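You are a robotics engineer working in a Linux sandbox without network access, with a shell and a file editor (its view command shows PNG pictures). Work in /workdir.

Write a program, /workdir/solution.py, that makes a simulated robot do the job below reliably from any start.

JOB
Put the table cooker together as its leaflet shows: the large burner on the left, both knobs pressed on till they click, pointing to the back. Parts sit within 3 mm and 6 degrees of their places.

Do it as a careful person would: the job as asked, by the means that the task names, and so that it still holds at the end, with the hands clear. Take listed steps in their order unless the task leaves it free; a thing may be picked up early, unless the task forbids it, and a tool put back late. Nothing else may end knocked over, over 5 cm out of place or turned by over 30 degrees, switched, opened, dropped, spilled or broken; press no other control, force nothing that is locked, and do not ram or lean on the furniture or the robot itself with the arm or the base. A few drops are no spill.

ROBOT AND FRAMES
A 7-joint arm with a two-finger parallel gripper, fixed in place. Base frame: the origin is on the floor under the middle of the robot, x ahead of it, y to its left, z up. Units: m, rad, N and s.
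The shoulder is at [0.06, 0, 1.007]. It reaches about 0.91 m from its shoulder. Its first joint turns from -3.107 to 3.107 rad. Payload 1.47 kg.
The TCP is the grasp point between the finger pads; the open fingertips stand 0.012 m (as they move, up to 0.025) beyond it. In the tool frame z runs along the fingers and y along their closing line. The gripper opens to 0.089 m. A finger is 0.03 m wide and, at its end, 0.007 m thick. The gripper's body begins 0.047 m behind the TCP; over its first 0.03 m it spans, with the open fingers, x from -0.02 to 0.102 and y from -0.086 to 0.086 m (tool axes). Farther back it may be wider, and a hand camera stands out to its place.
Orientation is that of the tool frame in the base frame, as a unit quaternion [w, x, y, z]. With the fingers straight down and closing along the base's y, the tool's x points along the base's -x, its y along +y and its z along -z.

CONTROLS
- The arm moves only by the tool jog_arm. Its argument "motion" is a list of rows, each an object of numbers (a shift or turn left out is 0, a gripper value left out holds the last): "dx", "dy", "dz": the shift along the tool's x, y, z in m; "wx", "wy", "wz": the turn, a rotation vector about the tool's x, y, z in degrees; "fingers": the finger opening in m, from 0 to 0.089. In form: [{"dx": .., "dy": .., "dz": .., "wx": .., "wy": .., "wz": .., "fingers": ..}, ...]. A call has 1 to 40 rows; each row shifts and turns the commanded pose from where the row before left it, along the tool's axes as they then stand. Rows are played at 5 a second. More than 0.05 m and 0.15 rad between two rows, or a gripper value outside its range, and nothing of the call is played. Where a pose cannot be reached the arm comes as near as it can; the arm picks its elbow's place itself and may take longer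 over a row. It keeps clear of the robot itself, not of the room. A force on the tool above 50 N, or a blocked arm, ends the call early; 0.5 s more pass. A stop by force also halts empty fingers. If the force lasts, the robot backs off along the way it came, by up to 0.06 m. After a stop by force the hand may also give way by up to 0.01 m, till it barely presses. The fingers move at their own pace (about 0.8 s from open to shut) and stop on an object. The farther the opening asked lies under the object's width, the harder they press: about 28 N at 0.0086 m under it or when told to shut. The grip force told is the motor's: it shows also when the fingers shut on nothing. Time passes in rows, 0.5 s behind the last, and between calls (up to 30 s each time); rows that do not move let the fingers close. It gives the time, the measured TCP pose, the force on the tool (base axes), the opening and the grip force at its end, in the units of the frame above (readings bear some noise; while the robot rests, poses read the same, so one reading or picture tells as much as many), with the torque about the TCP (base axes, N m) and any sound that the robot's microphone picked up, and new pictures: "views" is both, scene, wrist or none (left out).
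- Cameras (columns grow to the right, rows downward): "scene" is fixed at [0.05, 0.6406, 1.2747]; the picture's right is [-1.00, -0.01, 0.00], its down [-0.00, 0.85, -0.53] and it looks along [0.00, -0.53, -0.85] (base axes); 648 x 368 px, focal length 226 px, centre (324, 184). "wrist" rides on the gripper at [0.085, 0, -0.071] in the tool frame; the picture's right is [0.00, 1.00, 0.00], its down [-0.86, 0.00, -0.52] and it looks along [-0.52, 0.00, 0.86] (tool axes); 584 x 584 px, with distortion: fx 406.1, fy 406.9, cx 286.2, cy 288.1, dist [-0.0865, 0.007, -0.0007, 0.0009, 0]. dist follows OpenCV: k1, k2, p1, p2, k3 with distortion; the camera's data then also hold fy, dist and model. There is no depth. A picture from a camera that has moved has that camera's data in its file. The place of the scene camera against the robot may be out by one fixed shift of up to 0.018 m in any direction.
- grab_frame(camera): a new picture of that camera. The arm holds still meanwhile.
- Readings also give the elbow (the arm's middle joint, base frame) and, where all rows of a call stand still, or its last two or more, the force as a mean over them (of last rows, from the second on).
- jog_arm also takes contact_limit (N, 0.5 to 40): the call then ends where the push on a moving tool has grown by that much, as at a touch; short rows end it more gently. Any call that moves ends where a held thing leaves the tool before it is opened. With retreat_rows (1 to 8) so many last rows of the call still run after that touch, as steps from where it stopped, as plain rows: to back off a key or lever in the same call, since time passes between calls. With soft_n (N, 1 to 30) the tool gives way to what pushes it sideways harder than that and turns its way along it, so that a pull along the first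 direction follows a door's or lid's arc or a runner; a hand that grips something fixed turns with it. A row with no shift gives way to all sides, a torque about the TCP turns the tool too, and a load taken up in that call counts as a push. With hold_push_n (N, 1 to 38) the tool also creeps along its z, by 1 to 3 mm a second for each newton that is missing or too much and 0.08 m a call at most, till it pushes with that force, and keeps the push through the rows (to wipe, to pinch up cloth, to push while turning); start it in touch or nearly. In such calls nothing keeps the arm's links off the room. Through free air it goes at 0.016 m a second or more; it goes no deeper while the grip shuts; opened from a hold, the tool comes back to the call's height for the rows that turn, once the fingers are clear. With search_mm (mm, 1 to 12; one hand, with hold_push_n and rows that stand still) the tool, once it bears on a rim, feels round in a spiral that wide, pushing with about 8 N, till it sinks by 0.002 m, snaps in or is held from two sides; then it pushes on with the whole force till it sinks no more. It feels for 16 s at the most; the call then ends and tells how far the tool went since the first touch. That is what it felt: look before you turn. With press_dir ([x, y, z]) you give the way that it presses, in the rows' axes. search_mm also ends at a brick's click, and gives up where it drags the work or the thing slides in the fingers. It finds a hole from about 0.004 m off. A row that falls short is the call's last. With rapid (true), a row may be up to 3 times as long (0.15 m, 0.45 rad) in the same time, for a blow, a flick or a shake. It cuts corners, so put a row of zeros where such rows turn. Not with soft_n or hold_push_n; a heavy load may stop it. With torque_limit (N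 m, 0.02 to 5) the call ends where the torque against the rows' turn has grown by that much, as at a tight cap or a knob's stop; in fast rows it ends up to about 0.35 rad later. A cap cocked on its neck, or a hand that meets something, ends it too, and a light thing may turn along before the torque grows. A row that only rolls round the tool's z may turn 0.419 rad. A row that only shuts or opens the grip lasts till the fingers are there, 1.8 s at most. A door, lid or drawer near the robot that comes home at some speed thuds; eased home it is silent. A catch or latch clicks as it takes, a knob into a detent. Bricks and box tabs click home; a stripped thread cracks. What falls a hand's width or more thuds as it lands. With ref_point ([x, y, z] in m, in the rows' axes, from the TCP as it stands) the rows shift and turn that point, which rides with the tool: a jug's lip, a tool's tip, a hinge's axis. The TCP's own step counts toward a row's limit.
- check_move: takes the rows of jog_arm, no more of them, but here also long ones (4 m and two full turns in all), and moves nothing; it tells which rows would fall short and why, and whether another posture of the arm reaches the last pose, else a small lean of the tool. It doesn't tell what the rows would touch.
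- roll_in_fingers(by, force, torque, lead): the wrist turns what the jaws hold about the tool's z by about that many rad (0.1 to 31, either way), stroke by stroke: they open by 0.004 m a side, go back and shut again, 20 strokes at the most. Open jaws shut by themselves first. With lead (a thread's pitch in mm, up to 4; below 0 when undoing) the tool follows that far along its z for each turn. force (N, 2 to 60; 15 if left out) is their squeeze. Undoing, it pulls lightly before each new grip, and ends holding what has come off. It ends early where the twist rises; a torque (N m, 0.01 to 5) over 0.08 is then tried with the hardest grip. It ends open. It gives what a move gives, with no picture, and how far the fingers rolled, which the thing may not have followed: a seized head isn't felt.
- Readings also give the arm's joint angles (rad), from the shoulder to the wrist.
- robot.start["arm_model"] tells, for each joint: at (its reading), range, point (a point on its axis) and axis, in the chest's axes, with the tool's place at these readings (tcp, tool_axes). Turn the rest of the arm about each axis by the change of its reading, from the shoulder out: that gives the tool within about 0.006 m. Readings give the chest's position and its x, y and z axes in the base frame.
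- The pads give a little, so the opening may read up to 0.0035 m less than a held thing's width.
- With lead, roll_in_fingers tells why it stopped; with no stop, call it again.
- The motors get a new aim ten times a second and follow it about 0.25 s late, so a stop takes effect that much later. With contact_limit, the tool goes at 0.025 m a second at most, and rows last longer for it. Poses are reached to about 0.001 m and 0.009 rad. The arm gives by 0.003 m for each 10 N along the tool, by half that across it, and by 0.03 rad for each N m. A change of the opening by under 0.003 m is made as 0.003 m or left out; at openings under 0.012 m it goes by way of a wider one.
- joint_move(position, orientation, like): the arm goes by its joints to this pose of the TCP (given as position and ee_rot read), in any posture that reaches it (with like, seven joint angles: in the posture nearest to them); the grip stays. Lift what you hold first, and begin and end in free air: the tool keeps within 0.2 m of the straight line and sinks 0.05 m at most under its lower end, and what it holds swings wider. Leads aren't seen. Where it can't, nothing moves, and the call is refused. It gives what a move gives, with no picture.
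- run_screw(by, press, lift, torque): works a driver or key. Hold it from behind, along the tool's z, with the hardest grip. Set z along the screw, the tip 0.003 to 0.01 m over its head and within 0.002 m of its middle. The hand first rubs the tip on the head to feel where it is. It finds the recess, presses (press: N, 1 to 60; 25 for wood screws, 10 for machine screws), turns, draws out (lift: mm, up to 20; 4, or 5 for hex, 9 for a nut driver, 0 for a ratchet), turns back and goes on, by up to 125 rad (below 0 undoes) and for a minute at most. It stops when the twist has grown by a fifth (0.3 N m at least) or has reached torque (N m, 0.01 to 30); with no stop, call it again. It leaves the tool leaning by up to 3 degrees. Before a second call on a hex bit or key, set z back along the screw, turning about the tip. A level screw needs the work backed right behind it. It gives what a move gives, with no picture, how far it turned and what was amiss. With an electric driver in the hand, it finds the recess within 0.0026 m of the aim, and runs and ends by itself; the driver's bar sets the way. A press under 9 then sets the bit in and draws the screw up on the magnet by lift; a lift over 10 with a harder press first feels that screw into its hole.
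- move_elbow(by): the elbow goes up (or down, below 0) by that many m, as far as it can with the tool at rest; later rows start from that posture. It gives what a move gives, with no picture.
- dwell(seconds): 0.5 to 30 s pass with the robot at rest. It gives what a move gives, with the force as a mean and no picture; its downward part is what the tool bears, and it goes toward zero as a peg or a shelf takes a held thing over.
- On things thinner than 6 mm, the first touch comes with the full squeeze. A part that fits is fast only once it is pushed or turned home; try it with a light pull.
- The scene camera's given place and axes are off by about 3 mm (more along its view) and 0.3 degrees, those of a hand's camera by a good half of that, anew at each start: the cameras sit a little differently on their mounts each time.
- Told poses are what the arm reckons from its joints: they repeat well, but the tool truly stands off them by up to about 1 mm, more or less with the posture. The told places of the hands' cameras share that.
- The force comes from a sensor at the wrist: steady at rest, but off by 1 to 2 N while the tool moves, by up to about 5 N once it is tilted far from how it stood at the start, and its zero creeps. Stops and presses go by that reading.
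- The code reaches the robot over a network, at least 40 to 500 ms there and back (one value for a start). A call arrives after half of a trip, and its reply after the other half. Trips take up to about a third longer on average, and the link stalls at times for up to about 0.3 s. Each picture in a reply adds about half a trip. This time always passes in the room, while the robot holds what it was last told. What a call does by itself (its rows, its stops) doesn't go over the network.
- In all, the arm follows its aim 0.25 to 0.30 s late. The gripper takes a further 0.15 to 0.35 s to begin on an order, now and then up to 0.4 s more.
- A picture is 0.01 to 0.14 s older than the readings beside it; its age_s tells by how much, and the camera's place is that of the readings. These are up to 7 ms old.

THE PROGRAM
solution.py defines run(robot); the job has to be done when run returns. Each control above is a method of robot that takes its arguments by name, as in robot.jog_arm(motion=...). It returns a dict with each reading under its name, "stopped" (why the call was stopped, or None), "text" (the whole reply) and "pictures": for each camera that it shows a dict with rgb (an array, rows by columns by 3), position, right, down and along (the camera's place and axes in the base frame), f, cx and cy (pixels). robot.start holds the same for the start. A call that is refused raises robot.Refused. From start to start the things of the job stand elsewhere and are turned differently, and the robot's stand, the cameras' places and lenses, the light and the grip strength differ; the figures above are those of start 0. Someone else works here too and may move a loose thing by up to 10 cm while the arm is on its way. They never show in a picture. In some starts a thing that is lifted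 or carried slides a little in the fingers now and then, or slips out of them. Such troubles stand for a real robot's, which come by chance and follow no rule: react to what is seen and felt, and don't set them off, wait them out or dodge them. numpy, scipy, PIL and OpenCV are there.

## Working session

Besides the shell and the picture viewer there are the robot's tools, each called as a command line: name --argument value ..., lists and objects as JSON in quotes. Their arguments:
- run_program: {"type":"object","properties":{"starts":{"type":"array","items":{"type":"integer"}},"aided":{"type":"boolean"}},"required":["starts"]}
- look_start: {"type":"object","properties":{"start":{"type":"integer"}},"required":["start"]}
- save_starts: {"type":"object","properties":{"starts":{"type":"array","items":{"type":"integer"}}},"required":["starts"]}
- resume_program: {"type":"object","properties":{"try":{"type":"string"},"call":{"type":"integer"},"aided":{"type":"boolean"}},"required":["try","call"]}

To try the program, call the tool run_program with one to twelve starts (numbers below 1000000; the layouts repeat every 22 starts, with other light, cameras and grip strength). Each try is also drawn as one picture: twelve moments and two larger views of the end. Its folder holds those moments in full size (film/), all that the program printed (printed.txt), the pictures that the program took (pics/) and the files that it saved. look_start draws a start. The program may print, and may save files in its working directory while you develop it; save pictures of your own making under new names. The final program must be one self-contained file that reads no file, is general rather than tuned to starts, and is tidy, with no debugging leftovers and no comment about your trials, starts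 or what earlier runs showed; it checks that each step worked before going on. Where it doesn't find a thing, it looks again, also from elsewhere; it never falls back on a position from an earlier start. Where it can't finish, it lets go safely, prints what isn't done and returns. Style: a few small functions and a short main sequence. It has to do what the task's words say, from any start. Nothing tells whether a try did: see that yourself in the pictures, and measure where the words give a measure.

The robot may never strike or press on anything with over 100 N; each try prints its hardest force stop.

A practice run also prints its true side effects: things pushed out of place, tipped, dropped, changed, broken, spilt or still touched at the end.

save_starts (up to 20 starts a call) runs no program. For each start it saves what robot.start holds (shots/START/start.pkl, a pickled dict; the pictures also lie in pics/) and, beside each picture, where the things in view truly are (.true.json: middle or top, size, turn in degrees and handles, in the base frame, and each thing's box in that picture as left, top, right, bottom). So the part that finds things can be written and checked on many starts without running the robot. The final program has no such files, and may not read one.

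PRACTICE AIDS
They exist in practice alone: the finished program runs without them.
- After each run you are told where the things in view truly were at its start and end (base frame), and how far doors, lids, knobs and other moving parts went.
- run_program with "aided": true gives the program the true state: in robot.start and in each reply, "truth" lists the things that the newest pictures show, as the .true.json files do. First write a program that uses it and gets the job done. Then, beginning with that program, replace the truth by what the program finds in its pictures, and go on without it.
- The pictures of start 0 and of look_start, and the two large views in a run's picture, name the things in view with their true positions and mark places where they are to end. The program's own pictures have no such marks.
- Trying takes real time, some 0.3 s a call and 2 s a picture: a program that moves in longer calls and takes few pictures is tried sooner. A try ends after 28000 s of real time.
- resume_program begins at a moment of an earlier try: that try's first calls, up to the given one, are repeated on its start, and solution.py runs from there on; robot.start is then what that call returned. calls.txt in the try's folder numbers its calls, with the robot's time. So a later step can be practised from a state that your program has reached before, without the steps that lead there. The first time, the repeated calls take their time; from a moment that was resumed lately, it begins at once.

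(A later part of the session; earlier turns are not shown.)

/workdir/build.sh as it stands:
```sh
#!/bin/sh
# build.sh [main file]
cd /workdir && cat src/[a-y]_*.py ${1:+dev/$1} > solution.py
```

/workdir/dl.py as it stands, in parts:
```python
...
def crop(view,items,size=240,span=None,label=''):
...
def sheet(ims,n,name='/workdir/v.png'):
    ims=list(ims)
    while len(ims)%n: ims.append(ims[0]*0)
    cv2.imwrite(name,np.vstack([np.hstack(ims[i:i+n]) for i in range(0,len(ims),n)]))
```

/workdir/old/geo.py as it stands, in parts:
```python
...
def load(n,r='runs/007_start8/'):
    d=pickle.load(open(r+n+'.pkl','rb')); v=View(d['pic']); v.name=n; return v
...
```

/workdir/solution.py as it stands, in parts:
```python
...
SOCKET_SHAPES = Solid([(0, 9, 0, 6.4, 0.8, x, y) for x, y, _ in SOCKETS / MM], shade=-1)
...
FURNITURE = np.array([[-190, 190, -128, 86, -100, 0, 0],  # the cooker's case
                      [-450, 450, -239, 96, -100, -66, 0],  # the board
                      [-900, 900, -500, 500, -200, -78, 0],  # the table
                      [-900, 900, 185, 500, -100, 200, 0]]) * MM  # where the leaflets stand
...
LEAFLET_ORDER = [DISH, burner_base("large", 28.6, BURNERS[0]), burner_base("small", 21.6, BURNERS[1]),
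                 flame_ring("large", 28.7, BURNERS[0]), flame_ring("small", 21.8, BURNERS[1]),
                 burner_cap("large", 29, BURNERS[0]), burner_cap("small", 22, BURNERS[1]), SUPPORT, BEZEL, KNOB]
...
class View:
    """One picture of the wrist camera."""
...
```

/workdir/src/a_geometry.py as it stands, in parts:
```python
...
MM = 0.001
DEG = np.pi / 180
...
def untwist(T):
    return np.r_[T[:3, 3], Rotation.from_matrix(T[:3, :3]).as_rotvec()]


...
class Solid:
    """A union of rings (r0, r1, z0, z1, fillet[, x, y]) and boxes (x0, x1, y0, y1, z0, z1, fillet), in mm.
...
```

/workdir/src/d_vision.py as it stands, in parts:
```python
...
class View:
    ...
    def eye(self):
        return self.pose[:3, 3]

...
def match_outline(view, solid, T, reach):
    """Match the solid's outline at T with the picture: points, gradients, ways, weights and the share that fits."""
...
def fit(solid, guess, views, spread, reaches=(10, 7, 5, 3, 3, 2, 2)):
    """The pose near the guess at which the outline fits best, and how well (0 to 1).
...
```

run_program --starts '[9]'

```text
start 9: the program ran to its end; ended at 800 s after 495 calls; force stops 0; side effects: none; picture: runs/010_start9/film.png
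truly, at the start (base frame, m): drip dish middle [0.041, 0.614, 0.758], turned 171.0 degrees; large burner base middle [0.215, 0.578, 0.773], turned -51.0 degrees; large flame ring middle [0.469, 0.11, 0.757], turned 135.0 degrees; large burner cap middle [0.429, 0.191, 0.758], turned -51.0 degrees; pan support middle [0.287, 0.714, 0.781], turned 74.0 degrees; knob bezel middle [0.262, 0.394, 0.756], turned -51.0 degrees; drip dish middle [0.544, 0.002, 0.758], turned -142.0 degrees; small burner base middle [0.589, 0.157, 0.773], turned -49.0 degrees; small flame ring middle [0.146, 0.491, 0.757], turned -37.0 degrees; small burner cap middle [0.214, 0.454, 0.758], turned -51.0 degrees; pan support middle [0.738, 0.172, 0.781], turned -144.0 degrees; knob bezel middle [0.38, 0.25, 0.756], turned -51.0 degrees; gas knob middle [0.301, 0.347, 0.765], turned -86.0 degrees; gas knob middle [0.341, 0.297, 0.765], turned -16.0 degrees; cooker parts board middle [0.418, 0.401, 0.746], turned -51.0 degrees; table cooker body middle [0.465, 0.44, 0.793], turned -51.0 degrees
truly, at the end (base frame, m): drip dish middle [0.413, 0.522, 0.824], turned 137.0 degrees; large burner base middle [0.413, 0.522, 0.84], turned -71.0 degrees; large flame ring middle [0.413, 0.523, 0.849], turned -156.0 degrees; large burner cap middle [0.412, 0.522, 0.86], turned 4.0 degrees; pan support middle [0.412, 0.522, 0.847], turned 129.0 degrees; knob bezel middle [0.372, 0.416, 0.822], turned -87.0 degrees; drip dish middle [0.535, 0.373, 0.824], turned -104.0 degrees; small burner base middle [0.536, 0.373, 0.84], turned -24.0 degrees; small flame ring middle [0.536, 0.373, 0.849], turned -87.0 degrees; small burner cap middle [0.535, 0.372, 0.86], turned -86.0 degrees; pan support middle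 [0.535, 0.372, 0.847], turned -141.0 degrees; knob bezel middle [0.423, 0.353, 0.822], turned -11.0 degrees; gas knob middle [0.372, 0.415, 0.839], turned -51.0 degrees; gas knob middle [0.422, 0.353, 0.839], turned -51.0 degrees; table cooker body middle [0.465, 0.44, 0.793], turned -51.0 degrees; cooker parts board middle [0.418, 0.401, 0.746], turned -51.0 degrees
-0.9  2.5]
  691    fit sits knob bezel pic 427 d [ 0.8 -0.3  0.2 -1.7  0.7  0. ] share 0.51
  691 DONE knob bezel #427 q3 -0.17
  701   recognise gas knob [ -31.7 -197.2  -66.2] T0 score 0.75 pics [430, 432]
  701   plan: pitch 0 w 11 | pick lean 0 roll 51 spare 301 crowd 0.0 | put [-40. -99.   8.] T0 lean 0 roll 14 spare 194
  708    fit pick gas knob pic 434 d [-0.1  0.2  0.  -0.   0.   0.5] share 0.65
  715    settle pick True [ 0.3  0.3 -0.6  0.3 -0.1 -0.2]
  722    settle pick True [-0.2 -0.1 -1.2  0.3 -0.1 -0.1]
  724    grip#447 gap 12.0 N 28.0 F [ 0.3 -0.6 -0.5]
  733    fit line_up gas knob pic 454 d [-0.3  0.6 -0.   2.8  0.   0.7] share 0.68
  733    fit line_up sockets pic 454 d [ 0.2  0.1  0.  -0.  -0.   0. ] share 0.72
  738    settle put True [-0.4  0.4  0.3 -0.  -0.1  0.3]
  741    jog#460 ['put', 'line'] {'contact_limit': 4} stopped: stopped in row 9: the force on the tool changed by as much as was asked; the commanded pose now lies on the row's line, as far along as the tool got F [ 0.2 -0.8  0.2] gap 12.0 []
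  741    line#460 put False miss [-0.   0.4  3.8] F [ 0.2 -0.8  0.2]
  744    jog#461 ['install', 'put'] {'hold_push_n': 36} stopped: None F [ -8.7 -15.2  36.7] gap 12.0 ['heard: snap']
  748    fit sits gas knob pic 464 d [0.3 1.1 1.7 1.6 0.1 0.5] share 0.63
  748 DONE gas knob #464 q3 0.23
  758   recognise gas knob [  32.2 -197.1  -66.2] T0 score 0.81 pics [467, 469]
  758   plan: pitch 7 w 11 | pick lean 7 roll -28 spare 343 crowd 0.0 | put [ 40. -99.   8.] T0 lean 7 roll 5 spare 240
  765    fit pick gas knob pic 471 d [ 0.1  0.3  0.  -0.   0.   0.3] share 0.71
  772    settle pick True [-0.6  0.7  0.6 -0.2 -0.4  0.2]
  775    grip#479 gap 12.0 N 27.7 F [ 0.4 -0.3 -0.9]
  784    settle line_up True [ 0.2 -0.4  0.4 -0.4 -0.1  0.1]
  784    fit line_up gas knob pic 486 d [-0.5  0.4  0.4  2.7  0.2  0.8] share 0.66
  784    fit line_up sockets pic 486 d [-0.1  0.1  0.  -0.   0.   0. ] share 0.66
  788    jog#488 ['put', 'line'] {'contact_limit': 4} stopped: stopped in row 9: the force on the tool changed by as much as was asked; the commanded pose now lies on the row's line, as far along as the tool got F [ 0.6 -1.2 -0.4] gap 12.0 []
  788    line#488 put False miss [0.3 0.3 4.3] F [ 0.6 -1.2 -0.4]
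  791    jog#489 ['install', 'put'] {'hold_push_n': 36} stopped: None F [-13.9 -16.   34.8] gap 12.0 ['heard: snap']
  795    fit sits gas knob pic 492 d [0.1 0.9 1.5 1.2 0.1 0.2] share 0.65
  795 DONE gas knob #492 q3 0.25
END seated 14
```

```bash
cd /workdir && cut -c1-170 runs/010_start9/printed.txt | sed 's/stopped in row \([0-9]*\): the force on the tool changed.*/touch row \1/' | head -150
```

```text
   34 calibrate [0.4732, 0.4471, 0.8163] [ 0.8 -0.9  2.   0.  -0.1  0.3] 0.91
   40    jog#18 ['feel_top', 'line'] {'contact_limit': 3} stopped: touch row 13
   40    line#18 feel_top False miss [ 0.3 -0.4  9.4] F [-0.1 -0.2  0. ]
   40 calibrate [0.4731, 0.4469, 0.8176] [ 0.8 -0.2  0.9  0.  -0.1  0.3] 0.91
   60 survey 42 leads #28
   79   recognise drip dish [-402.6 -229.2  -66.1] T0 score 0.80 pics [30, 32]
   79   plan: pitch 18 w 6 | pick lean 18 roll -3 spare 100 crowd 0.0 | put [-97.   0.   0.] T0 lean 18 roll -3 spare 80
   85    fit pick drip dish pic 34 d [-0.4  0.4  0.   0.   0.1 -0. ] share 0.57
   92    settle pick True [ 0.6  0.5 -0.1  0.  -0.1  0.3]
  101    grip#47 gap 4.4 N 26.3 F [-1.1  0.7  0.2]
  108    fit line_up drip dish pic 51 d [-0.7 -0.2  0.  -0.6 -0.3  0. ] share 0.56
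  108    fit line_up sockets pic 51 d [ 0.2 -0.2  0.  -0.   0.   0. ] share 0.60
  117    jog#57 ['put', 'line'] {'contact_limit': 4} stopped: touch row 14
  117    line#57 put False miss [0.4 0.2 2.6] F [-1.2  1.4 -0.1]
  120    fit sits drip dish pic 60 d [-0.2 -0.3  0.2  0.1  0.   0. ] share 0.60
  120 DONE drip dish #60 q3 -0.08
  132   recognise drip dish [ 388.8 -226.9  -66.1] T0 score 0.83 pics [63, 65]
  132   plan: pitch 18 w 6 | pick lean 18 roll 7 spare 223 crowd 0.0 | put [97.  0.  0.] T0 lean 18 roll 4 spare 104
  138    fit pick drip dish pic 67 d [-0.1 -0.4  0.  -0.   0.1  0. ] share 0.62
  145    settle pick True [-0.2 -0.4  0.5  0.1 -0.3  0.2]
  152    settle pick True [ 0.3  0.6  0.9  0.2 -0.1  0.3]
  154    grip#80 gap 4.8 N 26.0 F [ 0.7 -1.2  0.3]
  160    fit line_up drip dish pic 83 d [-1.  -0.5  0.3  0.8 -0.5  0. ] share 0.56
  160    fit line_up sockets pic 83 d [ 0.2  0.1 -0.   0.   0.  -0. ] share 0.60
  165    settle put True [-0.6  0.4 -0.8  0.1  0.3 -0. ]
  168    jog#89 ['put', 'line'] {'contact_limit': 4} stopped: touch row 15
  168    line#89 put False miss [0.5 0.5 2.4] F [ 1.  -2.3 -0.1]
  172    fit sits drip dish pic 92 d [ 0.8  0.1  0.2  0.1 -0.1 -0. ] share 0.66
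  172 DONE drip dish #92 q3 0.08
  183   recognise large burner base [-264.7 -117.2  -66.1] T0 score 0.75 pics [95, 97]
  183   plan: pitch 0 w 22 | pick lean 0 roll 0 spare 124 crowd 0.0 | put [-97.   0.   1.] T0 lean 0 roll 2 spare 83
  188    fit pick large burner base pic 99 d [ 0.2  0.1  0.   0.  -0.  -0. ] share 0.63
  196    settle pick True [ 0.6 -0.1  0.4 -0.1 -0.4 -0.5]
  199    grip#107 gap 21.6 N 28.0 F [ 0.4 -0.1  0.1]
  209    settle line_up True [ 0.9 -0.2  0.   0.  -0.3 -0.2]
  210    fit line_up large burner base pic 114 d [ 0.4  0.1  0.4  0.3 -0.6  0. ] share 0.53
  210    fit line_up sockets pic 114 d [ 0.3 -0.1 -0.   0.  -0.   0. ] share 0.80
  215    jog#117 ['put', 'line'] {'contact_limit': 4} stopped: touch row 13
  215    line#117 put False miss [0.4 0.4 3.4] F [ 0.3 -0.3  0.4]
  219    fit sits large burner base pic 120 d [ 0.6 -0.   1.5  0.1 -0.  -0. ] share 0.60
  219 DONE large burner base #120 q3 0.30
  229   recognise small burner base [296.6 -93.8 -66.1] T0 score 0.75 pics [123, 125]
  229   plan: pitch 0 w 22 | pick lean 0 roll 2 spare 171 crowd 0.0 | put [97.  0.  1.] T0 lean 0 roll -1 spare 110
  235    fit pick small burner base pic 127 d [-0.3 -0.1  0.   0.   0.   0. ] share 0.60
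  240    grip#130 gap 22.0 N 27.7 F [ 0.6 -0.2  0.6]
  249    fit line_up small burner base pic 137 d [ 0.4  0.  -1.  -0.5 -2.1 -0. ] share 0.50
  249    fit line_up sockets pic 137 d [ 0.  -0.2  0.  -0.  -0.  -0. ] share 0.81
  254    jog#139 ['put', 'line'] {'contact_limit': 4} stopped: touch row 14
  254    line#139 put False miss [0.3 0.6 2.4] F [ 0.1 -0.2  0.2]
  257    fit sits small burner base pic 142 d [ 1.1  0.8  1.2  0.4 -0.3  0. ] share 0.53
  257 DONE small burner base #142 q3 0.29
  268   recognise large flame ring [ 257.9 -217.1  -66.1] T0 score 0.70 pics [145, 147]
  268   plan: pitch 0 w 57 | pick lean 0 roll 30 spare 301 crowd 0.0 | put [-97.   0.  25.] T0 lean 0 roll 2 spare 84
  272    fit pick large flame ring pic 149 d [ 0.1 -0.1  0.  -0.   0.   0. ] share 0.73
  286    settle pick True [-0.2  0.3 -0.6 -0.1 -0.3  0.1]
  288    grip#162 gap 56.8 N 27.5 F [ 0.3 -0.2 -0.1]
  298    settle line_up True [-0.5  0.4  0.  -0.  -0.4 -0.1]
  299    fit line_up large flame ring pic 169 d [-0.5 -0.1 -0.5  0.5  0.7  0. ] share 0.68
  299    fit line_up sockets pic 169 d [ 0.1 -0.   0.  -0.  -0.   0. ] share 0.67
  304    jog#171 ['put', 'line'] {'contact_limit': 4} stopped: touch row 15
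  304    line#171 put False miss [0.1 0.2 2.8] F [ 0.5 -0.4  0.1]
  307    fit sits large flame ring pic 174 d [ 1.1 -0.1  1.8 -0.4  1.4  0. ] share 0.62
  307 DONE large flame ring #174 q3 0.65
  317   recognise small flame ring [-242.1 -225.9  -66.1] T0 score 0.72 pics [177, 179]
  317   plan: pitch 0 w 44 | pick lean 0 roll -10 spare 225 crowd 0.0 | put [97.  0. 25.] T0 lean 0 roll -1 spare 110
  322    fit pick small flame ring pic 181 d [-0.4  0.  -0.  -0.1 -0.  -0. ] share 0.73
  330    settle pick True [ 1.  -0.2 -0.4 -0.1  0.1 -0. ]
  337    settle pick True [ 0.5  0.4 -1.   0.1  0.1 -0.2]
  339    grip#194 gap 44.0 N 27.4 F [ 0.9 -0.2 -0.4]
  349    settle line_up True [-0.6  0.   0.6  0.   0.  -0.1]
  350    fit line_up small flame ring pic 201 d [-1.3  0.  -0.2  0.   0.1 -0. ] share 0.66
  350    fit line_up sockets pic 201 d [-0.1  0.   0.   0.  -0.  -0. ] share 0.78
  355    settle put True [ 0.4  0.5  0.3  0.1 -0.1 -0.1]
  358    jog#207 ['put', 'line'] {'contact_limit': 4} stopped: touch row 15
  358    line#207 put False miss [ 0.7 -0.   2.9] F [ 0.9 -0.3  0. ]
  362    fit sits small flame ring pic 210 d [ 1.2 -0.5  0.8 -1.1  1.5  0. ] share 0.63
  362 DONE small flame ring #210 q3 2.16
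  372   recognise large burner cap [ 169.9 -197.3  -66.2] T0 score 0.91 pics [213, 215]
  372   plan: pitch 0 w 58 | pick lean 0 roll 27 spare 310 crowd 0.0 | put [-97.   0.  35.] T0 lean 0 roll 2 spare 82
  376    fit pick large burner cap pic 217 d [ 0.2  0.4  0.1  0.   0.2 -0. ] share 0.85
  387    settle pick True [-0.6 -0.5 -0.2 -0.1  0.2 -0.2]
  389    grip#227 gap 58.0 N 28.0 F [ 0.6 -0.4 -0.2]
  398    settle line_up True [ 0.5  0.5  0.5  0.4 -0.  -0.3]
  399    fit line_up large burner cap pic 234 d [-0.1  0.5  0.4  0.1  0.8 -0. ] share 0.64
  399    fit line_up sockets pic 234 d [ 0.2 -0.   0.  -0.   0.   0. ] share 0.65
  407    jog#240 ['put', 'line'] {'contact_limit': 4} stopped: touch row 9
  407    line#240 put False miss [ 0.  -0.   3.6] F [ 0.6 -0.5  0. ]
  410    fit sits large burner cap pic 243 d [0.3 0.  1.2 1.  0.2 0. ] share 0.67
  410 DONE large burner cap #243 q3 1.00
  420   recognise small burner cap [-170.1 -196.9  -66.2] T0 score 0.88 pics [246, 248]
  420   plan: pitch 0 w 44 | pick lean 0 roll -4 spare 245 crowd 0.0 | put [97.  0. 35.] T0 lean 0 roll -1 spare 108
  425    fit pick small burner cap pic 250 d [-0.4 -0.3  0.  -0.   0.1 -0. ] share 0.89
  432    settle pick True [-0.7 -0.3 -0.1 -0.2  0.1  0.3]
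  439    grip#261 gap 44.0 N 28.4 F [ 0.4 -0.4 -0.4]
  448    settle line_up True [ 0.7 -1.2 -0.6  0.4  0.   0. ]
  449    fit line_up small burner cap pic 268 d [0.1 0.7 0.2 0.3 1.  0. ] share 0.62
  449    fit line_up sockets pic 268 d [-0.1  0.3  0.   0.  -0.   0. ] share 0.84
  455    settle put True [ 0.5  0.1 -0.4 -0.2  0.   0. ]
  457    jog#274 ['put', 'line'] {'contact_limit': 4} stopped: touch row 9
  457    line#274 put False miss [ 0.3 -0.3  3. ] F [ 0.3 -0.6  0. ]
  460    fit sits small burner cap pic 277 d [ 0.6 -0.   1.1 -0.2  1.6  0. ] share 0.66
  460 DONE small burner cap #277 q3 0.97
  473   recognise pan support [-324.7   24.9  -66.1] T0 score 0.83 pics [281, 283]
  473   plan: pitch 16 w 5 | pick lean 16 roll 47 spare 52 crowd 0.0 | put [-97.   0.   0.] T0 lean 16 roll -30 spare 182
  481    fit pick pan support pic 285 d [ 0.1 -0.  -0.  -0.   0.1 -0. ] share 0.72
  493    grip#294 gap 4.8 N 26.8 F [ 1.  -1.1 -1.2]
  504    fit line_up pan support pic 301 d [ 0.2 -0.1 -0.3 -0.3  0.1  0.1] share 0.63
  504    fit line_up sockets pic 301 d [ 0.1 -0.3 -0.   0.  -0.   0. ] share 0.54
  508    line#303 put True miss [-0.1 -0.3  1.9] F [0.1 1.6 0.5]
  511    fit sits pan support pic 306 d [-0.6  0.1 -0.3  0.   0.1  0.1] share 0.54
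  511 DONE pan support #306 q3 -0.13
  522   recognise pan support [379.7  31.1 -66.1] T0 score 0.80 pics [309, 311]
  522   plan: pitch 0 w 5 | pick lean 0 roll 24 spare 66 crowd 0.0 | put [97.  0.  0.] T0 lean 0 roll 47 spare 139
  530    fit pick pan support pic 313 d [ 0.3 -0.3 -0.  -0.   0.  -0. ] share 0.74
  537    settle pick True [-0.5  0.   0.4  0.2 -0.3 -0.1]
  544    settle pick True [-0.2  0.2 -0.6  0.   0.2 -0.1]
  545    grip#326 gap 4.8 N 27.0 F [ 0.8 -0.2 -0.5]
  555    fit line_up pan support pic 333 d [-0.1 -0.4 -0.4 -0.   0.1 -0.7] share 0.61
  555    fit line_up sockets pic 333 d [ 0.3 -0.   0.  -0.   0.  -0. ] share 0.64
  562    jog#338 ['put', 'line'] {'contact_limit': 4} stopped: touch row 9
  562    line#338 put False miss [-0.1 -0.1  1.8] F [ 0.1 -0.6 -0.5]
  565    fit sits pan support pic 341 d [-0.1 -0.4 -0.2 -0.  -0.   0. ] share 0.66
  565 DONE pan support #341 q3 -0.54
  577   recognise knob bezel [ -93.  -197.3  -66.1] T0 score 0.80 pics [344, 346]
  577   plan: pitch 0 w 42 | pick lean 0 roll -27 spare 281 crowd 0.0 | put [-40. -99.  -0.] T0 lean 0 roll -1 spare 197
  582    fit pick knob bezel pic 348 d [-0.2 -0.2  0.  -0.   0.1 -0. ] share 0.78
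  590    settle pick True [ 0.4  0.7 -0.3  0.1 -0.3 -0. ]
  598    grip#360 gap 41.6 N 28.0 F [ 0.2 -0.7 -0.6]
  603    fit line_up knob bezel pic 363 d [-0.8  0.3 -0.7  0.   1.3  0. ] share 0.70
  603    fit line_up sockets pic 363 d [ 0.2  0.1  0.  -0.  -0.   0. ] share 0.57
  608    settle put True [-0.4  0.6  0.5  0.4  0.2 -0.1]
  611    jog#369 ['put', 'line'] {'contact_limit': 4} stopped: touch row 12
  611    line#369 put False miss [-0.  -0.4  7.2] F [-0.1 -0.9 -0.6]
  617    settle line_up True [ 0.3  0.7 -0.5 -0.2 -0.1 -0.2]
  618    fit line_up knob bezel pic 376 d [ 0.2  0.2  0.1 -0.3  0.5  0. ] share 0.70
  618    fit line_up sockets pic 376 d [ 0.2  0.1 -0.   0.  -0.   0. ] share 0.58
  623    settle put True [-0.  -0.2 -0.8  0.2 -0.1  0. ]
  626    jog#382 ['put', 'line'] {'contact_limit': 4} stopped: touch row 12
  626    line#382 put False miss [0.  0.3 7.4] F [ 0.4 -0.3 -0.8]
  629    fit line_up knob bezel pic 385 d [-0.  -0.3  0.1  0.3  1.7 -0. ] share 0.70
  629    fit line_up sockets pic 385 d [ 0.3  0.2 -0.   0.  -0.   0. ] share 0.58
  635    settle put True [ 0.6 -0.7  0.1 -0.3 -0.3 -0. ]
  638    line#391 put True miss [ 0.1 -0.   1.8] F [ 0.1 -0.5  1.1]
  642    fit sits knob bezel pic 394 d [ 0.6 -0.  -0.1 -0.6  1.1  0. ] share 0.59
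  642 DONE knob bezel #394 q3 -0.34
  652   recognise knob bezel [  93.  -197.1  -66.1] T0 score 0.78 pics [397, 399]
  652   plan: pitch 0 w 42 | pick lean 0 roll 38 spare 318 crowd 0.0 | put [ 40. -99.   0.] T0 lean 0 roll 5 spare 210
  656    fit pick knob bezel pic 401 d [ 0.1  0.   0.  -0.   0.1 -0. ] share 0.70
  669    grip#411 gap 41.6 N 27.6 F [ 0.2 -0.7 -0.4]
  678    settle line_up True [-0.5  0.7 -0.8 -0.1 -0.2 -0.5]
```

View /workdir/runs/010_start9/film.png

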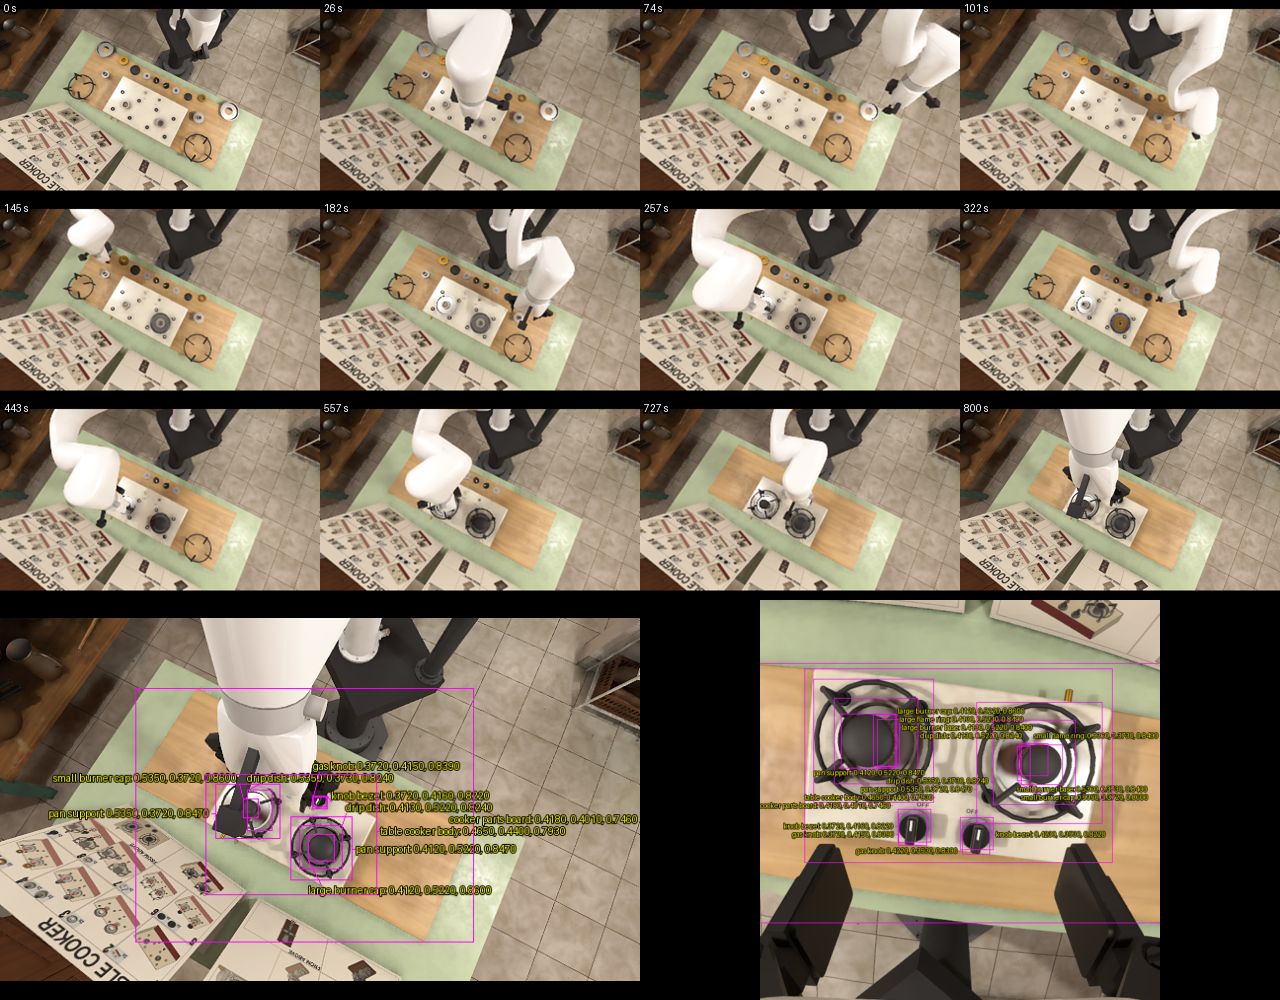

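```bash
cd /workdir
cat >> dl.py <<'E'
def runlog(name):
    L=pickle.load(open(glob.glob(f'/workdir/runs/{name}*/log.pkl')[0],'rb'))
    L['views']={}
    for l in L['log']:
        if l['kind']=='pic':
            v=View(l['pic'],l['mount'],l['tool'],l['opening']); v.opening=l['opening']; v.q=l['q']
            if L['cooker'] is not None: v.screens.append((L['cooker'],FURNITURE[:1]))
            L['views'][l['n']]=v
    L['fits']=[l for l in L['log'] if l['kind']=='fit']
    return L
def solid_of(name): return next((p.solid for p in LEAFLET_ORDER if p.name==name),SOCKET_SHAPES)
def part_of(name): return next(p for p in LEAFLET_ORDER if p.name==name)
E
cat > show.py <<'E'
from dl import *
import sys,re
L=runlog(sys.argv[1]); ims=[]; size=int(sys.argv[3]) if len(sys.argv)>3 else 300
for f in L['fits']:
    for n in f['n']:
        lab=f"{n} {f['stack'][-1]} {f['name']}"
        if re.search(sys.argv[2],lab): ims.append(crop(L['views'][n],[(solid_of(f['name']),f['pose'])],size,label=lab+' %.2f'%f['share']))
sheet(ims[:24],min(len(ims),1800//size))
E
python show.py 010 '(line_up|sits) (gas|knob|drip|small burner|large flame)' 300; python - <<'E'
import pickle
print(open('/workdir/runs/010_start9/calls.txt').read().split('\n')[455:463])
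E
```

```text
['456 735.3 s jog_arm', '457 736.3 s jog_arm', '458 737.4 s jog_arm', '459 738.4 s jog_arm', '460 740.9 s jog_arm', '461 743.5 s jog_arm', '462 746.0 s jog_arm', '463 747.2 s jog_arm']
```

View /workdir/v.png

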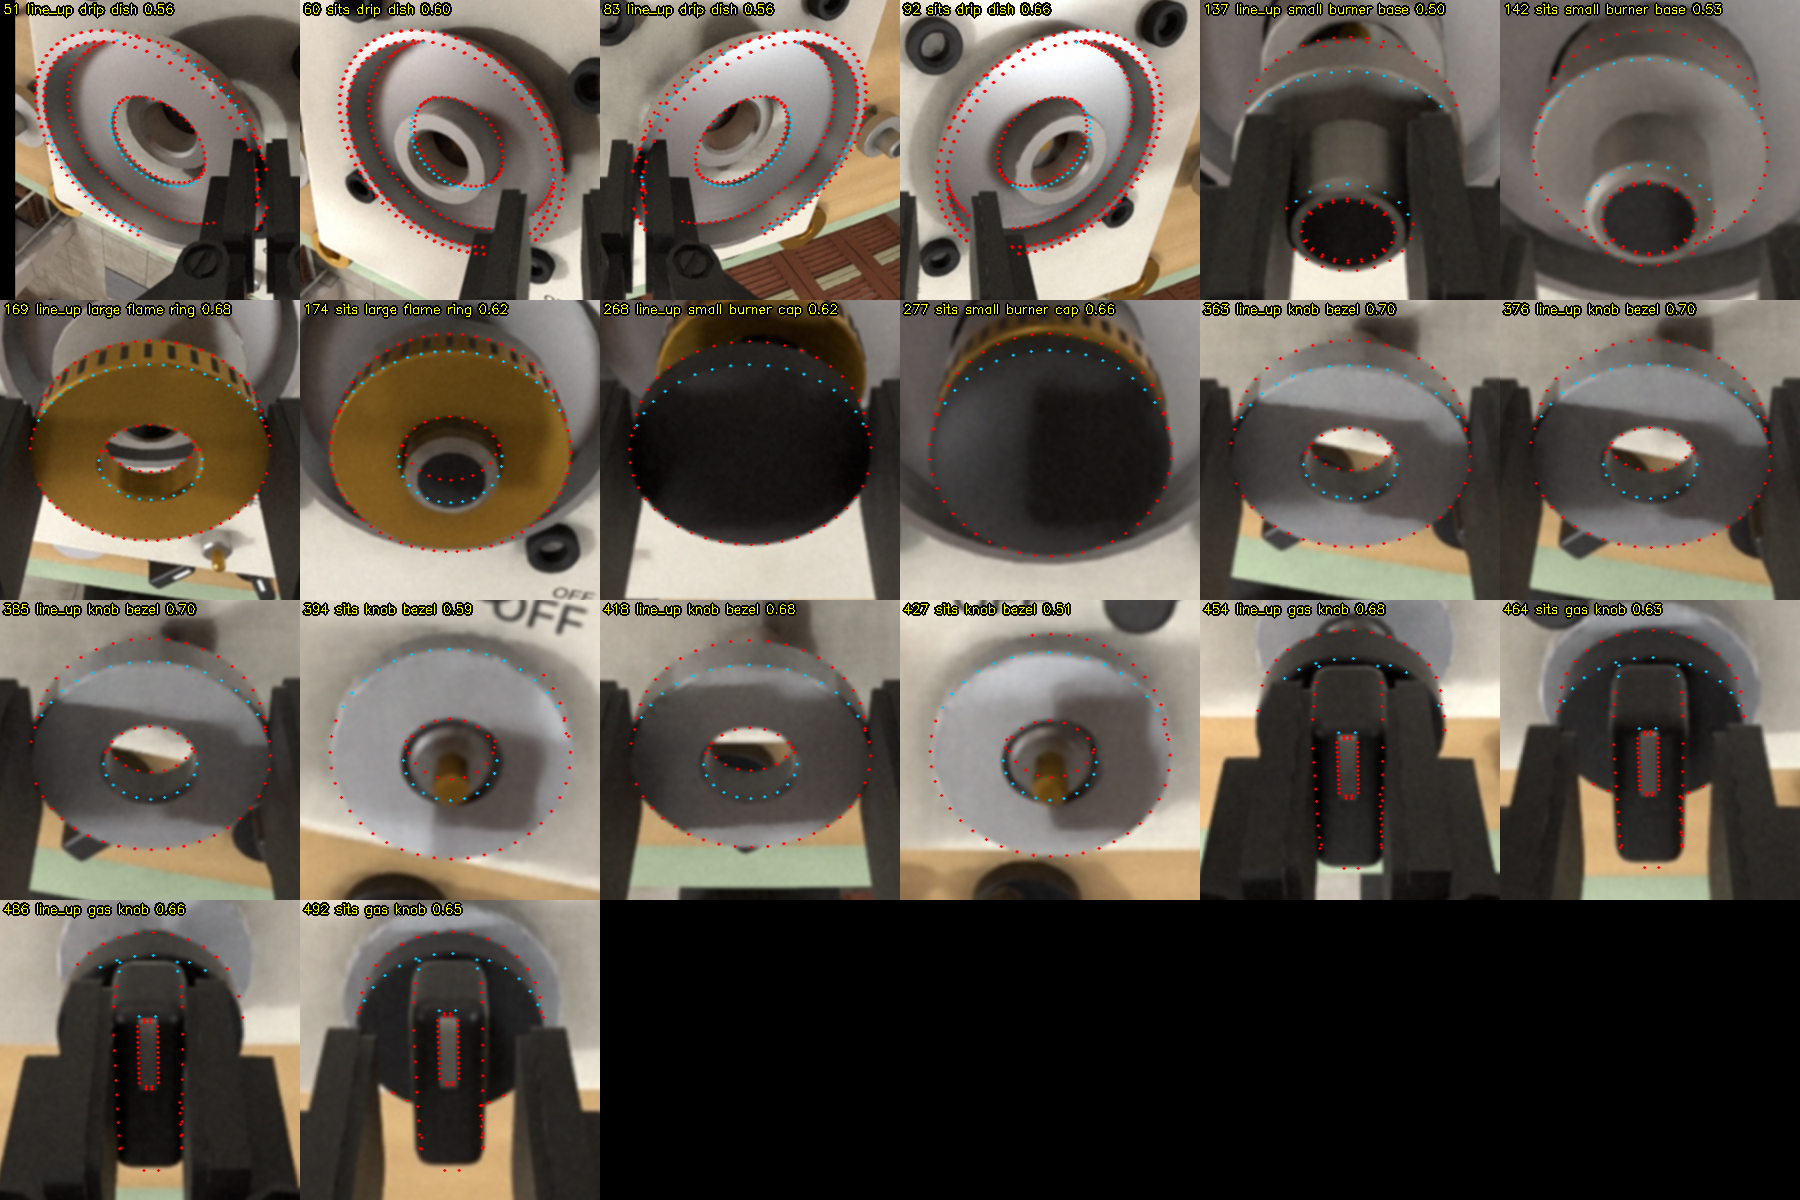

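```bash
cd /workdir && cat > t10.py <<'E'
from dl import *
L=runlog('010'); D=[]
for f in L['fits']:
    if f['name']=='gas knob' and f['stack'][-1] in('sits','line_up','pick','recognise'):
        D.append([f['guess'] if f['stack'][-1]!='recognise' else f['pose'],[L['views'][n] for n in f['n']],f['stack'][-1]])
def make(r,z,w,l0,l1,h,f,sw,s0,s1,fs): return Solid([(0,r,0,z,fs)],[(-w,w,-l0,l1,4,h,f)],shade=-1,mark=Solid(boxes=[(-sw,sw,s0,s1,h,h+.4,.2)],shade=1,step=MM))
p=np.array([16.9,8.5,5.6,15.5,16,25.7,1.6,1.5,2.7,15.9,.8])
def refit(p):
    S=make(*p)
    for d in D: d[0]=fit(S,d[0],d[1],[1,1,.01,.01,.01,2],(4,3,2,2))[0]
def score(p):
    S=make(*p); return np.mean([match_outline(w,S,T,2)[4] for T,v,t in D for w in v])
for st in (.6,.4,.2):
  for rep in range(3):
    refit(p); b=score(p)
    for i in range(len(p)):
        e=np.eye(len(p))[i]*st; a,c=score(p-e),score(p+e)
        d=np.clip((a-c)/(2*min(a-2*b+c,-1e-4)),-1,1); q=p+d*e; n=score(q)
        if n>b: p,b=q,n
print(p.round(1),b)
S=make(*p);ims=[]
for T,v,t in D:
    F,sh=fit(S,T,v,[2,2,2,5,5,5],(5,3,2,2)); print(t,(untwist(inv(T)@F)/[MM,MM,MM,DEG,DEG,DEG]).round(1),round(sh,2))
    ims+=[crop(w,[(S,T)],360) for w in v]
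sheet(ims,5)
E
python t10.py
```

```text
[16.9  8.8  5.6 16.1 15.3 26.2  2.3  1.4  1.8 14.8  0.5] 0.7849591693751983
recognise [-0.1  0.   0.6 -0.1  0.2  0.3] 0.81
pick [ 0. -0. -0.  0. -0. -0.] 0.76
line_up [ 0.1 -0.4 -0.6  0.2 -0.3 -0.1] 0.78
sits [-0.  -0.1 -0.1 -0.1  0.   0. ] 0.76
recognise [-0.   0.  -0.3  0.1  0.1  0.2] 0.8
pick [ 0.  -0.1 -0.2  0.  -0.   0. ] 0.84
line_up [-0.  -0.3 -0.6  0.2 -0.   0. ] 0.76
sits [ 0.   0.1  0.   0.2 -0.1 -0. ] 0.76
```

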